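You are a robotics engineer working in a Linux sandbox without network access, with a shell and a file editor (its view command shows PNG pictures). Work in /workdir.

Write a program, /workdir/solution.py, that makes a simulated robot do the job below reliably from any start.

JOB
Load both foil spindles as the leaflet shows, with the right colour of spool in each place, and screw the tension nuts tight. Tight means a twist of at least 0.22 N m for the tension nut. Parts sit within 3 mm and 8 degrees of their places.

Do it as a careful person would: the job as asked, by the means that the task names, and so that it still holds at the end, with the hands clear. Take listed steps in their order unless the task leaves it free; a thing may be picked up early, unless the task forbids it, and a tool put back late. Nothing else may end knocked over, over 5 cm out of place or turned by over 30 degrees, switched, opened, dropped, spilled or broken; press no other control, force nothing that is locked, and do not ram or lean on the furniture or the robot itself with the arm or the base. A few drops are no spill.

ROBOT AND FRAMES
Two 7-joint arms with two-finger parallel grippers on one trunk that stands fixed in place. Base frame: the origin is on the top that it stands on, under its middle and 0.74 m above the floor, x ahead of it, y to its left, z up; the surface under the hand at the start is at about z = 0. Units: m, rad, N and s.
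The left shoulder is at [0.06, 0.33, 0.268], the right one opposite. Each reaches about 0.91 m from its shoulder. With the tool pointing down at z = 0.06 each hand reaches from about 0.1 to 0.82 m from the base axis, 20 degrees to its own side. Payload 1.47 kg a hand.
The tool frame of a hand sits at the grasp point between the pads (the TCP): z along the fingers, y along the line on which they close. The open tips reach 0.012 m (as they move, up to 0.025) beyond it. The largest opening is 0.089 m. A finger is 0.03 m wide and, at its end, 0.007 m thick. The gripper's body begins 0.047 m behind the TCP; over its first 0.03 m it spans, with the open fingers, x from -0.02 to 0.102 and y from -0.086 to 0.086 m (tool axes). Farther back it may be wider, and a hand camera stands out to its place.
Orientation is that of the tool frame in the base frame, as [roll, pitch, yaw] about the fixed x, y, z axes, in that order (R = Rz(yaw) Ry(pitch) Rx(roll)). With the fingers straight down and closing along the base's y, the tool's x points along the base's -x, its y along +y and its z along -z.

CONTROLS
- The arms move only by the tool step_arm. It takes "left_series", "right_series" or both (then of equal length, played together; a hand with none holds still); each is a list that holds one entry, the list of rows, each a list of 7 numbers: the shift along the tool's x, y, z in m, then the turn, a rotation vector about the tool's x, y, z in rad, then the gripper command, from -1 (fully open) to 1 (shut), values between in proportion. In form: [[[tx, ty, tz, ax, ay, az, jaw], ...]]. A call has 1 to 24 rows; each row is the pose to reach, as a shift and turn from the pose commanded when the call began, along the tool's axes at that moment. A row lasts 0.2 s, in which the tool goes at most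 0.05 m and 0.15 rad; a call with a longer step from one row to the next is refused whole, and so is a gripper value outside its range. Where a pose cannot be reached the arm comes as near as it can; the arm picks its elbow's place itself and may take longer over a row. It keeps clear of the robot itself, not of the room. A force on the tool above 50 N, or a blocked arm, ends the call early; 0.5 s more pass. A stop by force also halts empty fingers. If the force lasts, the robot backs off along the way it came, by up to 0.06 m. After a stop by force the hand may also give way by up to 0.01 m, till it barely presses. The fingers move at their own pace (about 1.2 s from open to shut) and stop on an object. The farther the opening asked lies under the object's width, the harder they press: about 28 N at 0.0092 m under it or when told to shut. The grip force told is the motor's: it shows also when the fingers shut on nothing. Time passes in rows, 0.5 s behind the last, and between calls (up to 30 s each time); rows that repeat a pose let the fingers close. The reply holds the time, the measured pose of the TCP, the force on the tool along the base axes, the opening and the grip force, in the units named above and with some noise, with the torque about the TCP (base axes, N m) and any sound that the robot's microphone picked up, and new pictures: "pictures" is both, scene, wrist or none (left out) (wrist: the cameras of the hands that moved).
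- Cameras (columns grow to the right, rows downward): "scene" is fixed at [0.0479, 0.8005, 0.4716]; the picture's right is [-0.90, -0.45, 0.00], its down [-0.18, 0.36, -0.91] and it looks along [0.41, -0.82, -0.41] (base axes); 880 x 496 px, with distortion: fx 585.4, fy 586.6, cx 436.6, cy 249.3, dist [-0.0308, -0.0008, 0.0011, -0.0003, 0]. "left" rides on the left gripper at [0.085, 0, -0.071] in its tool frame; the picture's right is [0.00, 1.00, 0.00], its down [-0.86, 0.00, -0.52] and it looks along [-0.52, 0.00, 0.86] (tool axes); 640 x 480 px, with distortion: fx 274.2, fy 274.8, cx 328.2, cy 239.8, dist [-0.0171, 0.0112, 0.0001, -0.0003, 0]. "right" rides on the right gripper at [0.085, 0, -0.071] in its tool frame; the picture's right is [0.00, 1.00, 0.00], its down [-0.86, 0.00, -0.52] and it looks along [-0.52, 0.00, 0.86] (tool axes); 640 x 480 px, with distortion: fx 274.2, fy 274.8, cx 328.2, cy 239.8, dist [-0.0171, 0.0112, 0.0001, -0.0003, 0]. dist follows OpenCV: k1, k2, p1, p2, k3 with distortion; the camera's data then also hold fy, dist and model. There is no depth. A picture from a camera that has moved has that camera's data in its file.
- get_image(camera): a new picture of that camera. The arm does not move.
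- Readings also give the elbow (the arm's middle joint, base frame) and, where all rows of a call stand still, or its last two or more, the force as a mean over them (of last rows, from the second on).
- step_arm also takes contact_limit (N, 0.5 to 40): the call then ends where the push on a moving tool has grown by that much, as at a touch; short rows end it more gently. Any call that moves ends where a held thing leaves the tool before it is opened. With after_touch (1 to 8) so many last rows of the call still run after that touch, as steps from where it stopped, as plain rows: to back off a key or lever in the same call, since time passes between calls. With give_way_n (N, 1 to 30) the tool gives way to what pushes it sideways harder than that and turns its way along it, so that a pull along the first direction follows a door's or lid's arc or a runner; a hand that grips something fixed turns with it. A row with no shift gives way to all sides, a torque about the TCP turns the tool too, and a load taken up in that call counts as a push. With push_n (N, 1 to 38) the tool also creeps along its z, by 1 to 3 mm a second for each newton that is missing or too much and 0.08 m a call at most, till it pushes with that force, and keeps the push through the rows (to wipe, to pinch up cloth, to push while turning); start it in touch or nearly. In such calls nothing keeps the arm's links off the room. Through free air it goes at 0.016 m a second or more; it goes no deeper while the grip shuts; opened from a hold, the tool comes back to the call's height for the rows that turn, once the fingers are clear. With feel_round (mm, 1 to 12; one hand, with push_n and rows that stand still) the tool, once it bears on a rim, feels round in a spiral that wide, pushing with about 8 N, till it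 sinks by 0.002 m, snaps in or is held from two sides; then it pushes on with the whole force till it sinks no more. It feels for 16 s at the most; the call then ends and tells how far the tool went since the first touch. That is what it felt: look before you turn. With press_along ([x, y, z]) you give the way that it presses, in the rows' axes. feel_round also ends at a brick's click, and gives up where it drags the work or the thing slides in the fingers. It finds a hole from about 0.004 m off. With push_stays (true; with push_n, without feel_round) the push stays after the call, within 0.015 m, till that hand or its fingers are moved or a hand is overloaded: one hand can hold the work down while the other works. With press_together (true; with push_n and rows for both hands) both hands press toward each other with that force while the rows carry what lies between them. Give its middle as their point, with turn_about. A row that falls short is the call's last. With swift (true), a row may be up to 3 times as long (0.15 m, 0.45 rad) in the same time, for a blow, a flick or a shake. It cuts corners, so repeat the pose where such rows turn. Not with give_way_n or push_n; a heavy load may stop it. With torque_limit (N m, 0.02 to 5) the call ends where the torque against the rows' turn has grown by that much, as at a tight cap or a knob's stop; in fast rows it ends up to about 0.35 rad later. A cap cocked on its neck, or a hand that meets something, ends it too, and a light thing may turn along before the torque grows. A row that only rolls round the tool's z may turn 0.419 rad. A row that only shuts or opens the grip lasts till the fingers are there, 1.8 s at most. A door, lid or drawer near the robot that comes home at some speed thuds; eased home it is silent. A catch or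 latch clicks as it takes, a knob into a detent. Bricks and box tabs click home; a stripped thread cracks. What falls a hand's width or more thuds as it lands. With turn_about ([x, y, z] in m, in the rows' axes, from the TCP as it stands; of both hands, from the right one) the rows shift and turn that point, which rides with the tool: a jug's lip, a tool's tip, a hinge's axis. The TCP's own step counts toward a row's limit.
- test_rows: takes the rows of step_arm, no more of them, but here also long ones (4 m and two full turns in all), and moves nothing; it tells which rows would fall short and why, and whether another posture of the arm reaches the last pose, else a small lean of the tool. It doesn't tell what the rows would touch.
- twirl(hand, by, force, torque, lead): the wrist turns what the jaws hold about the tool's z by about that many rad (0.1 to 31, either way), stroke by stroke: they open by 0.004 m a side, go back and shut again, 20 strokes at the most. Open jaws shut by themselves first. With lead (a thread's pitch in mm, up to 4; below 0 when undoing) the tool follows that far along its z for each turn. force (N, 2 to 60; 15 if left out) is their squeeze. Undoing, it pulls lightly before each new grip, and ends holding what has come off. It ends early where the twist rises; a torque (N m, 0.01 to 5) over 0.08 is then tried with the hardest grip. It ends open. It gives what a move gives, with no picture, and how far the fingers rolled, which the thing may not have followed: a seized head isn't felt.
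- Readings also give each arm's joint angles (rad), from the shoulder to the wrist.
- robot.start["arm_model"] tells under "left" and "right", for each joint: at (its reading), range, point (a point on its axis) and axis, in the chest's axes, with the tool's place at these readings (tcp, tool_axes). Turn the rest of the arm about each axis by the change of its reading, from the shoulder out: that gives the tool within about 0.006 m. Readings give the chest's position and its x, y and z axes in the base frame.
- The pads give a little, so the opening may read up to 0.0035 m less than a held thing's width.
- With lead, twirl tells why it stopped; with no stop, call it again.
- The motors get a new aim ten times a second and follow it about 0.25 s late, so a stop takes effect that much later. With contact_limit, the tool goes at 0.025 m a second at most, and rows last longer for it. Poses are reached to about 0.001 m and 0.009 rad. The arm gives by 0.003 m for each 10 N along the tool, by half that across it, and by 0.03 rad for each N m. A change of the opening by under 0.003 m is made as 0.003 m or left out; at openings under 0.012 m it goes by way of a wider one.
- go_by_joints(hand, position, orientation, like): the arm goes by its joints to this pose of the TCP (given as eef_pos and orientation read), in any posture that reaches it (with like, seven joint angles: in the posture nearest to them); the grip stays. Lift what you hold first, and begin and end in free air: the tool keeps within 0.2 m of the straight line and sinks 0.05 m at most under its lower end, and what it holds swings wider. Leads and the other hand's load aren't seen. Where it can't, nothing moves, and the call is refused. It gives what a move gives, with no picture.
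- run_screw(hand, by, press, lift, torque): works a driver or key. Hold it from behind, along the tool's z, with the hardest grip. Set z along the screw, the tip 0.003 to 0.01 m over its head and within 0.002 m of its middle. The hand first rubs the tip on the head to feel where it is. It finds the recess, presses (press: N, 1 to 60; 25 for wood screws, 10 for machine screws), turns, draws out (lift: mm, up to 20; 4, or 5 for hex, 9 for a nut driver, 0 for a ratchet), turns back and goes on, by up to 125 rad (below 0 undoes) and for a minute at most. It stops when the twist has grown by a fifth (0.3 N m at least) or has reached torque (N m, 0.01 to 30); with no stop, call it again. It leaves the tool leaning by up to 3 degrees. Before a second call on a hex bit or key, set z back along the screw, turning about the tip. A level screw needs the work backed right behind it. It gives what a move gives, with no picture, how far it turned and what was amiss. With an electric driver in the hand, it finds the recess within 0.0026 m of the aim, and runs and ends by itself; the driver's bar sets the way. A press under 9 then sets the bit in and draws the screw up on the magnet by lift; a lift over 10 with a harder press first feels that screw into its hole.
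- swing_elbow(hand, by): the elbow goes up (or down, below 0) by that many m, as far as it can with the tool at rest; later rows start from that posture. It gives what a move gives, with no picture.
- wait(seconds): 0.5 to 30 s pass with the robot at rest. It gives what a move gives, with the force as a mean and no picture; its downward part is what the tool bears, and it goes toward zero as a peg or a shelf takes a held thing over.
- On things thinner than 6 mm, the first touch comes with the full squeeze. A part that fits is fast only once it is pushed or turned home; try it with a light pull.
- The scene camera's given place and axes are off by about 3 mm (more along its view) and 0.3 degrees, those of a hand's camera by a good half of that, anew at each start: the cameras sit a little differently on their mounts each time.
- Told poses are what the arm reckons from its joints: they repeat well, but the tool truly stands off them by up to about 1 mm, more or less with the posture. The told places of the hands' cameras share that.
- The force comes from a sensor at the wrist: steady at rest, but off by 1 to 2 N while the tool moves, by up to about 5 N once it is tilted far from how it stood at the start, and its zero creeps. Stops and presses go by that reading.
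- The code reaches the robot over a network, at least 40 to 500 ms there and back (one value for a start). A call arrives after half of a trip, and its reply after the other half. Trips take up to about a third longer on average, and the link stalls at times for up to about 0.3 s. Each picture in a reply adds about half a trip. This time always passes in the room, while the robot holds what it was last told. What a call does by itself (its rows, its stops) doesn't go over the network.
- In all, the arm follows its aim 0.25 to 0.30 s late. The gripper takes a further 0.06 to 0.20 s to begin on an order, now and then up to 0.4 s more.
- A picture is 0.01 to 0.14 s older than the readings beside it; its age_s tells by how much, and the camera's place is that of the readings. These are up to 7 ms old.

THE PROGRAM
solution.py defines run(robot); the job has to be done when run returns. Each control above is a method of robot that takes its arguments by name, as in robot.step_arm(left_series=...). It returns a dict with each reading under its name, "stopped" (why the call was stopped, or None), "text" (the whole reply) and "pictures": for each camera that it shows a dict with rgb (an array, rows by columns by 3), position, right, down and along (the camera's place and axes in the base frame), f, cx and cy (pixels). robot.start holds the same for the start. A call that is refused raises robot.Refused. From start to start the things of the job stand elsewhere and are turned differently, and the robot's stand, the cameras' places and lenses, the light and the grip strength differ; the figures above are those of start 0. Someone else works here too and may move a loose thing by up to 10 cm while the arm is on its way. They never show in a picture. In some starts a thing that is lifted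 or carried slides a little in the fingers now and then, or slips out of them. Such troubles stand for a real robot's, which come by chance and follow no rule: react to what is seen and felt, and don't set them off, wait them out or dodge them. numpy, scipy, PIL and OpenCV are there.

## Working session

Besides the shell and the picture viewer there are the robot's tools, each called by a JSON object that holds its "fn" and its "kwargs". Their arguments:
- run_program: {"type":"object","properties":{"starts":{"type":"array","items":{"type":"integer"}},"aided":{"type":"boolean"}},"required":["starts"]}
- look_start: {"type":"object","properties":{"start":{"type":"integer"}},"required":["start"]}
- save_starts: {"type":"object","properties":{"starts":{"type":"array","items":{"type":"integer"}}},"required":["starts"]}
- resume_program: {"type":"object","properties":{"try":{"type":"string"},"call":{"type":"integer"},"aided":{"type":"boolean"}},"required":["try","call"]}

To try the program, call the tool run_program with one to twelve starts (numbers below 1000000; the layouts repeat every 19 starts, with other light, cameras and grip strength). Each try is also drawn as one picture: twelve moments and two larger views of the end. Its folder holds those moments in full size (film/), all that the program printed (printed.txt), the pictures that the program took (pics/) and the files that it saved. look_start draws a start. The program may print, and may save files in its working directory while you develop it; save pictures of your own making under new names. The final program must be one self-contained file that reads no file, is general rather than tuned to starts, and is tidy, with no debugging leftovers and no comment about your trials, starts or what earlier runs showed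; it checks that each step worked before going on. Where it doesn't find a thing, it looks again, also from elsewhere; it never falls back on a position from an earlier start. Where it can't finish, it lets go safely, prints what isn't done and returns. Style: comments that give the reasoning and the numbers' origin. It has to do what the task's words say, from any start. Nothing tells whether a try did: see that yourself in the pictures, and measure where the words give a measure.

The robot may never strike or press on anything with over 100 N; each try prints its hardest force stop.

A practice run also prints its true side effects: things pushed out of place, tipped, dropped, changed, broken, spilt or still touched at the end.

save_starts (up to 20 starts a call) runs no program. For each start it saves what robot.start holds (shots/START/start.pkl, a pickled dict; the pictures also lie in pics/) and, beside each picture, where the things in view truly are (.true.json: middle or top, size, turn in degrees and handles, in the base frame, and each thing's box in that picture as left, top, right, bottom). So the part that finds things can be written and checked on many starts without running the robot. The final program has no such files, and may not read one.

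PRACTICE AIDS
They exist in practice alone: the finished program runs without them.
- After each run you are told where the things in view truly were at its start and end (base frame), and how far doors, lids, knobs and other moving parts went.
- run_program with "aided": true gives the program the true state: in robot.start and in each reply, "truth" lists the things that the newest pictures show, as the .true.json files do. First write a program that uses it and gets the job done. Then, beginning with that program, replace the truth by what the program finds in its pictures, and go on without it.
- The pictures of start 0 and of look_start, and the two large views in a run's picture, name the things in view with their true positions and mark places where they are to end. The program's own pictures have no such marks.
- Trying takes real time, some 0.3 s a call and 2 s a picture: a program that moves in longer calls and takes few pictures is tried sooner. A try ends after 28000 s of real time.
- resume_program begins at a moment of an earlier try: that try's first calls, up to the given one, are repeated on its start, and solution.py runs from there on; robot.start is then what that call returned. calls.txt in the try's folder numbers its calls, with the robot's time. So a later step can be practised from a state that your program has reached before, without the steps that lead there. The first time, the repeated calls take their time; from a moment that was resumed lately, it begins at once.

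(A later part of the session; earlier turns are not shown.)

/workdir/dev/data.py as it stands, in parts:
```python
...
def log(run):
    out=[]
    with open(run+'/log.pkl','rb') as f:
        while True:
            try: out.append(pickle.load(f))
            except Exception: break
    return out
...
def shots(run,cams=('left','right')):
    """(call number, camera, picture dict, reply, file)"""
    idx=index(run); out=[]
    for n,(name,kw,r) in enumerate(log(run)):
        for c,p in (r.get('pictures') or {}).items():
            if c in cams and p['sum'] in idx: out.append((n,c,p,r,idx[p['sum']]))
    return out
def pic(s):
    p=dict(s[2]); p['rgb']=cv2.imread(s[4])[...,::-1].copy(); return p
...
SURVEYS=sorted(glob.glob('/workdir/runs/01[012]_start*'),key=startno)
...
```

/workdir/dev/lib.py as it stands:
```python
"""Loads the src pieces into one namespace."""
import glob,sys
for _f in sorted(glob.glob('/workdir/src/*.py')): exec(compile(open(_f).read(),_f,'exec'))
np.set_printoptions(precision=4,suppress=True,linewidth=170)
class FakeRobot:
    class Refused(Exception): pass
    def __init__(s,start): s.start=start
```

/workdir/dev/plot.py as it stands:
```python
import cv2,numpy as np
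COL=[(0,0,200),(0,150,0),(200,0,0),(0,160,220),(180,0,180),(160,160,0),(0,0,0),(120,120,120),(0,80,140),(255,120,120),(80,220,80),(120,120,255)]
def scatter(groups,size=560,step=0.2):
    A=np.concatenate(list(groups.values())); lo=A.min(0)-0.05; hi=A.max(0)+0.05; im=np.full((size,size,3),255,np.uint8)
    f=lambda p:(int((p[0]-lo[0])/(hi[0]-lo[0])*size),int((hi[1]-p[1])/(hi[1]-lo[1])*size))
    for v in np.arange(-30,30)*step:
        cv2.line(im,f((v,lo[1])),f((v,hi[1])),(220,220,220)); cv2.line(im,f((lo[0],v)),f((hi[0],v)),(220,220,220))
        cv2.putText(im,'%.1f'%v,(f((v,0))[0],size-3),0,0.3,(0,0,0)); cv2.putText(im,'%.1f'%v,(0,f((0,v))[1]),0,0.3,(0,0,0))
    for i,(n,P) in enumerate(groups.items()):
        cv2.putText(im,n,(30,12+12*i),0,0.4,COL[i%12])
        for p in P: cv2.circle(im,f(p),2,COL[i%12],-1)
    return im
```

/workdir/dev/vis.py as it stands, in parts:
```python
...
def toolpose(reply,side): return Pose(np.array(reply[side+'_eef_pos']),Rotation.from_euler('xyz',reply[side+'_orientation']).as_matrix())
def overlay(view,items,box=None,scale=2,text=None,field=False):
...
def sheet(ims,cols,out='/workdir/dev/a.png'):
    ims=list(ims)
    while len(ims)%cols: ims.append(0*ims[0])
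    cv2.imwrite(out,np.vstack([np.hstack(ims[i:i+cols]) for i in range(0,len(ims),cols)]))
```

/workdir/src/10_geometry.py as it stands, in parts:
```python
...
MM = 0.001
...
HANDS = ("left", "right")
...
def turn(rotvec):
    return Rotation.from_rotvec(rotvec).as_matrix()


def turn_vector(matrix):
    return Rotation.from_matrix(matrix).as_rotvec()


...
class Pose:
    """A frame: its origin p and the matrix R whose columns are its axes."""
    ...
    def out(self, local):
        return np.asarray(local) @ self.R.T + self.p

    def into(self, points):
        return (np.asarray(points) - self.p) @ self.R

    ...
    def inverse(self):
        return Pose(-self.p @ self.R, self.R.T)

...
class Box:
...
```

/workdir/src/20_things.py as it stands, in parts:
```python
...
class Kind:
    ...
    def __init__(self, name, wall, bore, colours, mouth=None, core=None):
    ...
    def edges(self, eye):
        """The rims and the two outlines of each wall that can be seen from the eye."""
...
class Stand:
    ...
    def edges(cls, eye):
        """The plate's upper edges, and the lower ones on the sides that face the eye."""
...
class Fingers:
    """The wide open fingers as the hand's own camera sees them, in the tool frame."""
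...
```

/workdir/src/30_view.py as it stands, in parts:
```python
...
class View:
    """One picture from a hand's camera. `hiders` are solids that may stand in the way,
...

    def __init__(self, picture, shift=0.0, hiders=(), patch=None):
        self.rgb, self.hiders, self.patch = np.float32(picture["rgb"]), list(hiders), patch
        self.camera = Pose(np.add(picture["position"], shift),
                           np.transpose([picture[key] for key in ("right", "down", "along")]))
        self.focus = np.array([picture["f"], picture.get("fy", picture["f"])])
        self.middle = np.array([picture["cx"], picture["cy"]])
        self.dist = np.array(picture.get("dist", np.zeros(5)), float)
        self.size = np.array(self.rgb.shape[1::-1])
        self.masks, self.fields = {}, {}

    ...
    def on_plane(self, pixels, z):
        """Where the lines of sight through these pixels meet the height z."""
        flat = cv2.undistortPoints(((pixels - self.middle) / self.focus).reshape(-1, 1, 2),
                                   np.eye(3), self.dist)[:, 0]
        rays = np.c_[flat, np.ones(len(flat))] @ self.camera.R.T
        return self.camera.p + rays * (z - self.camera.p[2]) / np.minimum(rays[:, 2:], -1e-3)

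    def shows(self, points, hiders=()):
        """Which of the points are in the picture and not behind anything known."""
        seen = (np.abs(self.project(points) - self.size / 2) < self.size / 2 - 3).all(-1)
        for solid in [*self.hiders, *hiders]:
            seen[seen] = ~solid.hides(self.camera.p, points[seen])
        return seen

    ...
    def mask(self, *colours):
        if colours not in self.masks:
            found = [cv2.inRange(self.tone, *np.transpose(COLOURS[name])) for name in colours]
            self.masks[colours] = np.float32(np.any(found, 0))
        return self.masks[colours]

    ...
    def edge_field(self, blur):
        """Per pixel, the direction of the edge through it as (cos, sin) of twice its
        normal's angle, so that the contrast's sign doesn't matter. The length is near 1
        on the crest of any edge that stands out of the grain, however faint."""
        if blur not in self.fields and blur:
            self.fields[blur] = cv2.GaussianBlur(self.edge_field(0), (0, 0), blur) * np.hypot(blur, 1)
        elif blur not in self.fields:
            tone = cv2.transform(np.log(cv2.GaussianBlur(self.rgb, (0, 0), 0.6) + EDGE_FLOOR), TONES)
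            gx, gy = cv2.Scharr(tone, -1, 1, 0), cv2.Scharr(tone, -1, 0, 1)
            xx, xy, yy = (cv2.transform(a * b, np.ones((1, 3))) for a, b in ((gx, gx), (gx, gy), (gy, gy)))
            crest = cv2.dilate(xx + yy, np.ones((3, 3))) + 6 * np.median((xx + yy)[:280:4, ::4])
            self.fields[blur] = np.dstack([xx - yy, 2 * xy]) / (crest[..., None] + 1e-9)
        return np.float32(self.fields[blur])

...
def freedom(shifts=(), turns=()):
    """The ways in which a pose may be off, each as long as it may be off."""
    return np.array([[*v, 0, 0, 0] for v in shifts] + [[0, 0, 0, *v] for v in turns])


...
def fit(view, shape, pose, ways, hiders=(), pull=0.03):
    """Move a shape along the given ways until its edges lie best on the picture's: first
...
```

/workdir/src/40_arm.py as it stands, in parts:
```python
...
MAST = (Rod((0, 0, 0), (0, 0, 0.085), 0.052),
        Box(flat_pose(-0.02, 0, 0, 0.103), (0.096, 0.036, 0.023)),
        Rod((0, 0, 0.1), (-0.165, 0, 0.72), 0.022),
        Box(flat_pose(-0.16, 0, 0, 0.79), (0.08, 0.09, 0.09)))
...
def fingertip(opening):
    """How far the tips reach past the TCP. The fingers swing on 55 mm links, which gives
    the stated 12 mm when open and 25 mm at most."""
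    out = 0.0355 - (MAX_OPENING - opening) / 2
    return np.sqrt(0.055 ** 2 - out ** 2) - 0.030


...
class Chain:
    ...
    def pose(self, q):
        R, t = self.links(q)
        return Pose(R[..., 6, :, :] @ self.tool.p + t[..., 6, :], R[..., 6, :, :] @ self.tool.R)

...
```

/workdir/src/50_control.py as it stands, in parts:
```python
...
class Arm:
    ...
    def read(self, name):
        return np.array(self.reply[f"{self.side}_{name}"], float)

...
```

View /workdir/dev/a.png

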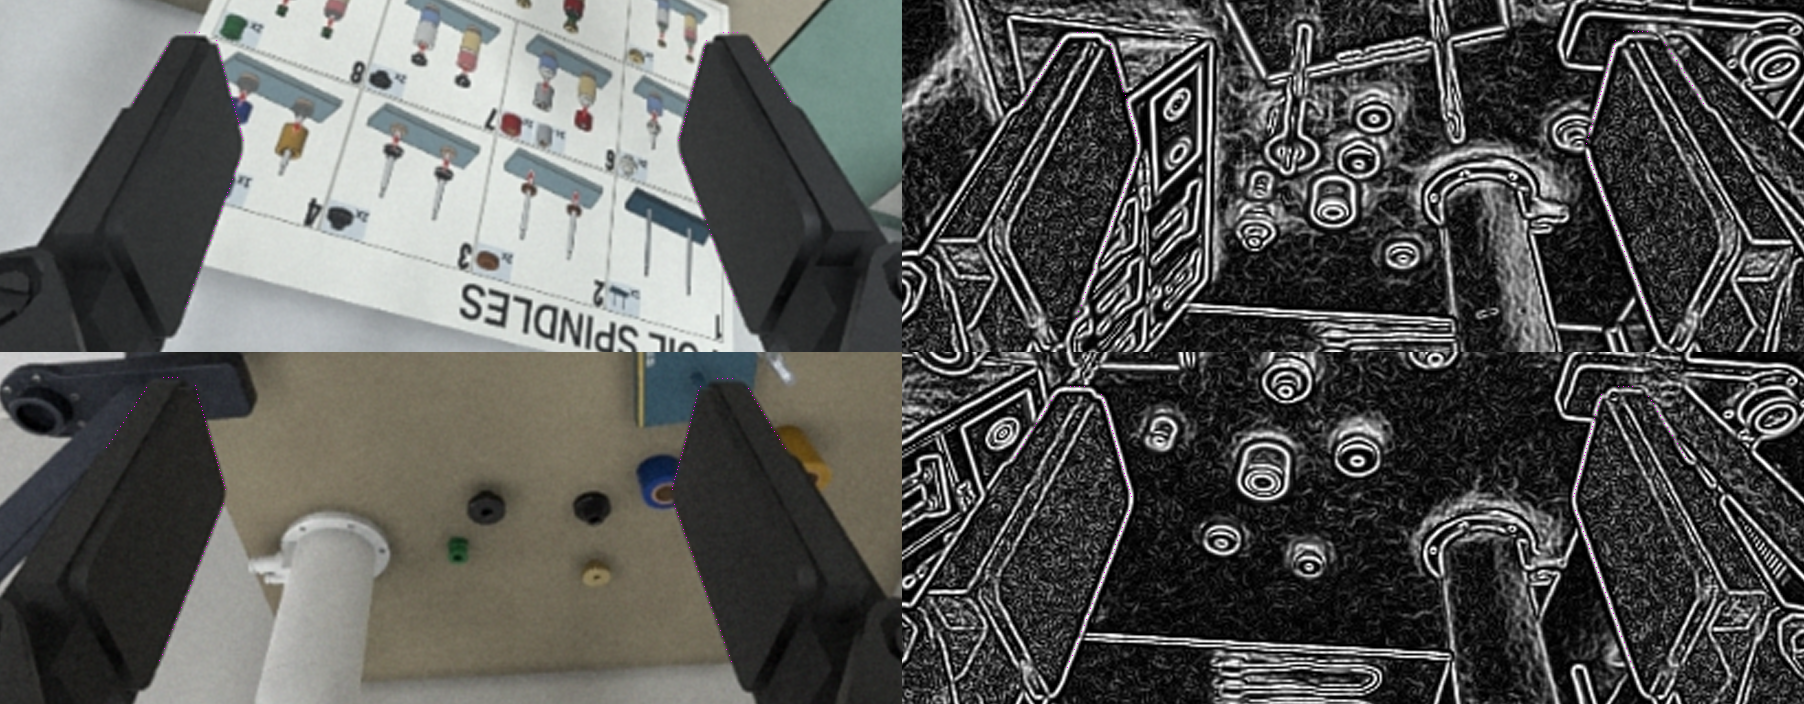

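```bash
cd /workdir/dev && cat > t7.py <<'EOF'
from vis import *
from data import *
R0=np.array([[0,1,0],[-0.8556,0,-0.5176],[-0.5176,0,0.8556]]).T
for r in SURVEYS[:3]:
    for side in HANDS:
        for s in shots(r,(side,)):
            if side+'_eef_pos' not in s[3]: continue
            v=View(pic(s)); T=toolpose(s[3],side); m=fit(v,Fingers,T,freedom(0.005*T.R.T),pull=0.01)
            print(side,(T.into(v.camera.p)*1e3).round(1),(turn_vector(T.R.T@v.camera.R@R0.T)*1e3).round(1),(m.pose.into(v.camera.p)*1e3).round(2),'yaw',s[3][side+'_orientation'][2])
EOF
python3 t7.py
```

```text
left [ 87.   -0.9 -71.5] [-1.   0.4  0.8] [ 87.22  -0.46 -73.5 ] yaw 3.142
left [ 84.2   1.8 -71.5] [-1.   0.4 -0.4] [ 87.29  -0.63 -73.8 ] yaw -0.626
left [ 86.9  -0.2 -71.5] [-1.  -0.3 -0.5] [ 87.26  -0.6  -73.54] yaw -2.731
right [ 86.4   0.3 -70.9] [-0.2  2.1 -0. ] [ 84.78  -0.42 -70.98] yaw -3.14
right [ 84.2  -1.1 -71.4] [ 0.3  1.  -0.3] [ 84.87  -0.36 -70.96] yaw 0.623
right [ 85.    1.2 -71.5] [-1.6  0.1  0.4] [ 84.89  -0.42 -70.96] yaw -1.475
left [ 83.2  -0.6 -71.4] [ 0.1  1.7 -0.3] [ 83.97   2.   -71.83] yaw -3.14
left [ 86.7  -0.4 -71.4] [-0.4 -0.6 -0.6] [ 84.24   1.99 -71.65] yaw -0.622
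left [ 84.6   1.8 -71.4] [ 1.6 -0.2 -0.4] [ 84.14   2.17 -71.75] yaw 1.478
right [ 84.3  -0.6 -71.1] [0.9 0.4 0.7] [ 85.99   1.85 -71.96] yaw 3.14
right [ 85.    1.1 -71.1] [-1.8  0.7 -0.9] [ 86.08   1.5  -72.  ] yaw 0.621
right [ 86.1  -0.4 -71.3] [0.2 2.  0.7] [ 86.03   1.79 -72.  ] yaw -1.478
left [ 85.4   1.5 -71.2] [0.6 0.9 0.5] [ 86.36   0.51 -73.25] yaw -3.141
left [ 84.1  -1.1 -71.6] [0.3 0.2 0. ] [ 86.38   0.41 -73.67] yaw -0.623
left [ 86.4  -0.3 -71.7] [-0.1  1.3  0.5] [ 86.36   0.47 -73.88] yaw 1.477
right [ 84.6   1.2 -70.9] [1.  0.5 1.6] [ 83.33  -0.05 -70.33] yaw -3.136
right [ 86.   -0.3 -71.2] [ 0.3 -0.7  1.2] [ 83.42  -0.07 -70.53] yaw 0.625
right [ 84.3  -0.4 -70.8] [-0.7  1.  -0.1] [ 83.32  -0.35 -70.63] yaw -1.482
```

```bash
cd /workdir && python3 - <<'EOF'
p='src/30_view.py'; s=open(p).read()
s=s.replace('''    def __init__(self, picture, shift=0.0, hiders=(), patch=None):
        self.rgb, self.hiders, self.patch = np.float32(picture["rgb"]), list(hiders), patch
        self.camera = Pose(np.add(picture["position"], shift),
                           np.transpose([picture[key] for key in ("right", "down", "along")]))
''','''    def __init__(self, picture, camera=None, hiders=(), patch=None):
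        self.rgb, self.hiders, self.patch = np.float32(picture["rgb"]), list(hiders), patch
        axes = np.transpose([picture[key] for key in ("right", "down", "along")])
        self.camera = camera or Pose(np.array(picture["position"]), turn(turn_vector(axes)))
''')
s=s.replace('''            crest = cv2.dilate(xx + yy, np.ones((3, 3))) + 6 * np.median((xx + yy)[:280:4, ::4])
            self.fields[blur] = np.dstack([xx - yy, 2 * xy]) / (crest[..., None] + 1e-9)
        return np.float32(self.fields[blur])''','''            # Left out are grain, soft shadows (under 1.2 % a pixel; Scharr's gain is 32)
            # and the halos that a camera's sharpening draws beside strong edges.
            floor = 4 * float(np.median((xx + yy)[:280:4, ::4])) + (0.012 * 32) ** 2
            crest = sum(share * cv2.dilate(xx + yy, np.ones((n, n))) for n, share in ((3, 0.9), (7, 0.1)))
            self.fields[blur] = np.dstack([xx - yy, 2 * xy]) / (crest[..., None] + floor)
        return self.fields[blur]''')
s=s.replace("(0, 0), blur) * np.hypot(blur, 1)","(0, 0), blur) * (1 + blur ** 2) ** 0.5")
open(p,'w').write(s)
p='src/20_things.py'; s=open(p).read()
s=s.rstrip('\n')+'''

    @staticmethod
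    def hiders(tool, opening):
        """Boxes for what the hand hides from its camera: pads, their backs, links, body."""
        half, tip = opening / 2 / MM, fingertip(opening) / MM
        boxes = [((0, 0, -80), (25, 58, 34))]
        for side in (-1, 1):
            boxes += [((0, side * (half + 4), tip - 20), (16, 4.5, 21)),
                      ((0, side * (half + 8), tip - 40), (16, 8, 25)),
                      ((0, side * (half + 28), tip - 57), (20, 22, 20))]
        return [Box(Pose(tool.out(np.multiply(middle, MM)), tool.R), np.multiply(half_size, MM))
                for middle, half_size in boxes]


'''
open(p,'w').write(s)
EOF
cd dev && cat >> vis.py <<'EOF'
import data
def lattice(x0,x1,y0,y1,pitch):
    X,Y=np.mgrid[x0:x1:pitch,y0:y1:pitch]; return np.stack([X,Y,0*X],-1)
def survey_views(run,patch=lattice(0.1,0.5,-0.4,0.4,0.015).reshape(-1,3)):
    """Views of an old survey run with finger-calibrated mounts."""
    L=data.log(run); out=[]
    for side in HANDS:
        S=data.shots(run,(side,)); R=[s[3] if side+'_eef_pos' in s[3] else L[s[0]-1][2] for s in S]
        P=[data.pic(s) for s in S]; T=[toolpose(r,side) for r in R]; V=[View(p) for p in P]
        M=[fit(v,Fingers,t,freedom(0.005*t.R.T),pull=0.01).pose.inverse()@v.camera for v,t in zip(V,T)]
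        M=[M[k] for k in (0,2,3)]
        mount=Pose(np.median([m.p for m in M],0),Rotation.from_matrix([m.R for m in M]).mean().as_matrix())
        for k,(p,t,r) in enumerate(zip(P,T,R)):
            v=View(p,t@mount,Fingers.hiders(t,0.089)+list(MAST),patch); v.side=side; v.tool=t; v.reply=r; v.k=k; out.append(v)
    return out
EOF
cat > t8.py <<'EOF'
from vis import *
from data import *
import plot
ims=[]
pal={'table':(110,130,145),'red':(0,0,255),'cork':(20,70,160),'brass':(120,255,255),'gold':(0,190,230),'green':(0,200,0),'teal':(160,140,0),'blue':(255,0,0),'black':(0,0,0),'grey':(120,120,120),'white':(255,255,255)}
for r,k in ((0,4),(4,6),(8,5),(9,1),(14,0),(20,3)):
    v=survey_views(SURVEYS[r])[k]; im=np.full((480,640,3),(200,120,200),np.uint8)
    for n,c in pal.items(): im[v.mask(n)>0]=c
    U,V=np.meshgrid(np.arange(640.),np.arange(480.)); hid=~v.shows(v.on_plane(np.c_[U.ravel(),V.ravel()],0)).reshape(480,640)
    o=overlay(v,[],scale=1); e=hid^(cv2.erode(hid.astype(np.uint8),None)>0); o[e]=(0,255,0)
    ims+=[cv2.resize(x,None,fx=0.75,fy=0.75,interpolation=cv2.INTER_AREA) for x in (o,im)]
sheet(ims,4)
EOF
rm a.png; python3 t8.py
```

```text
(no output)
```

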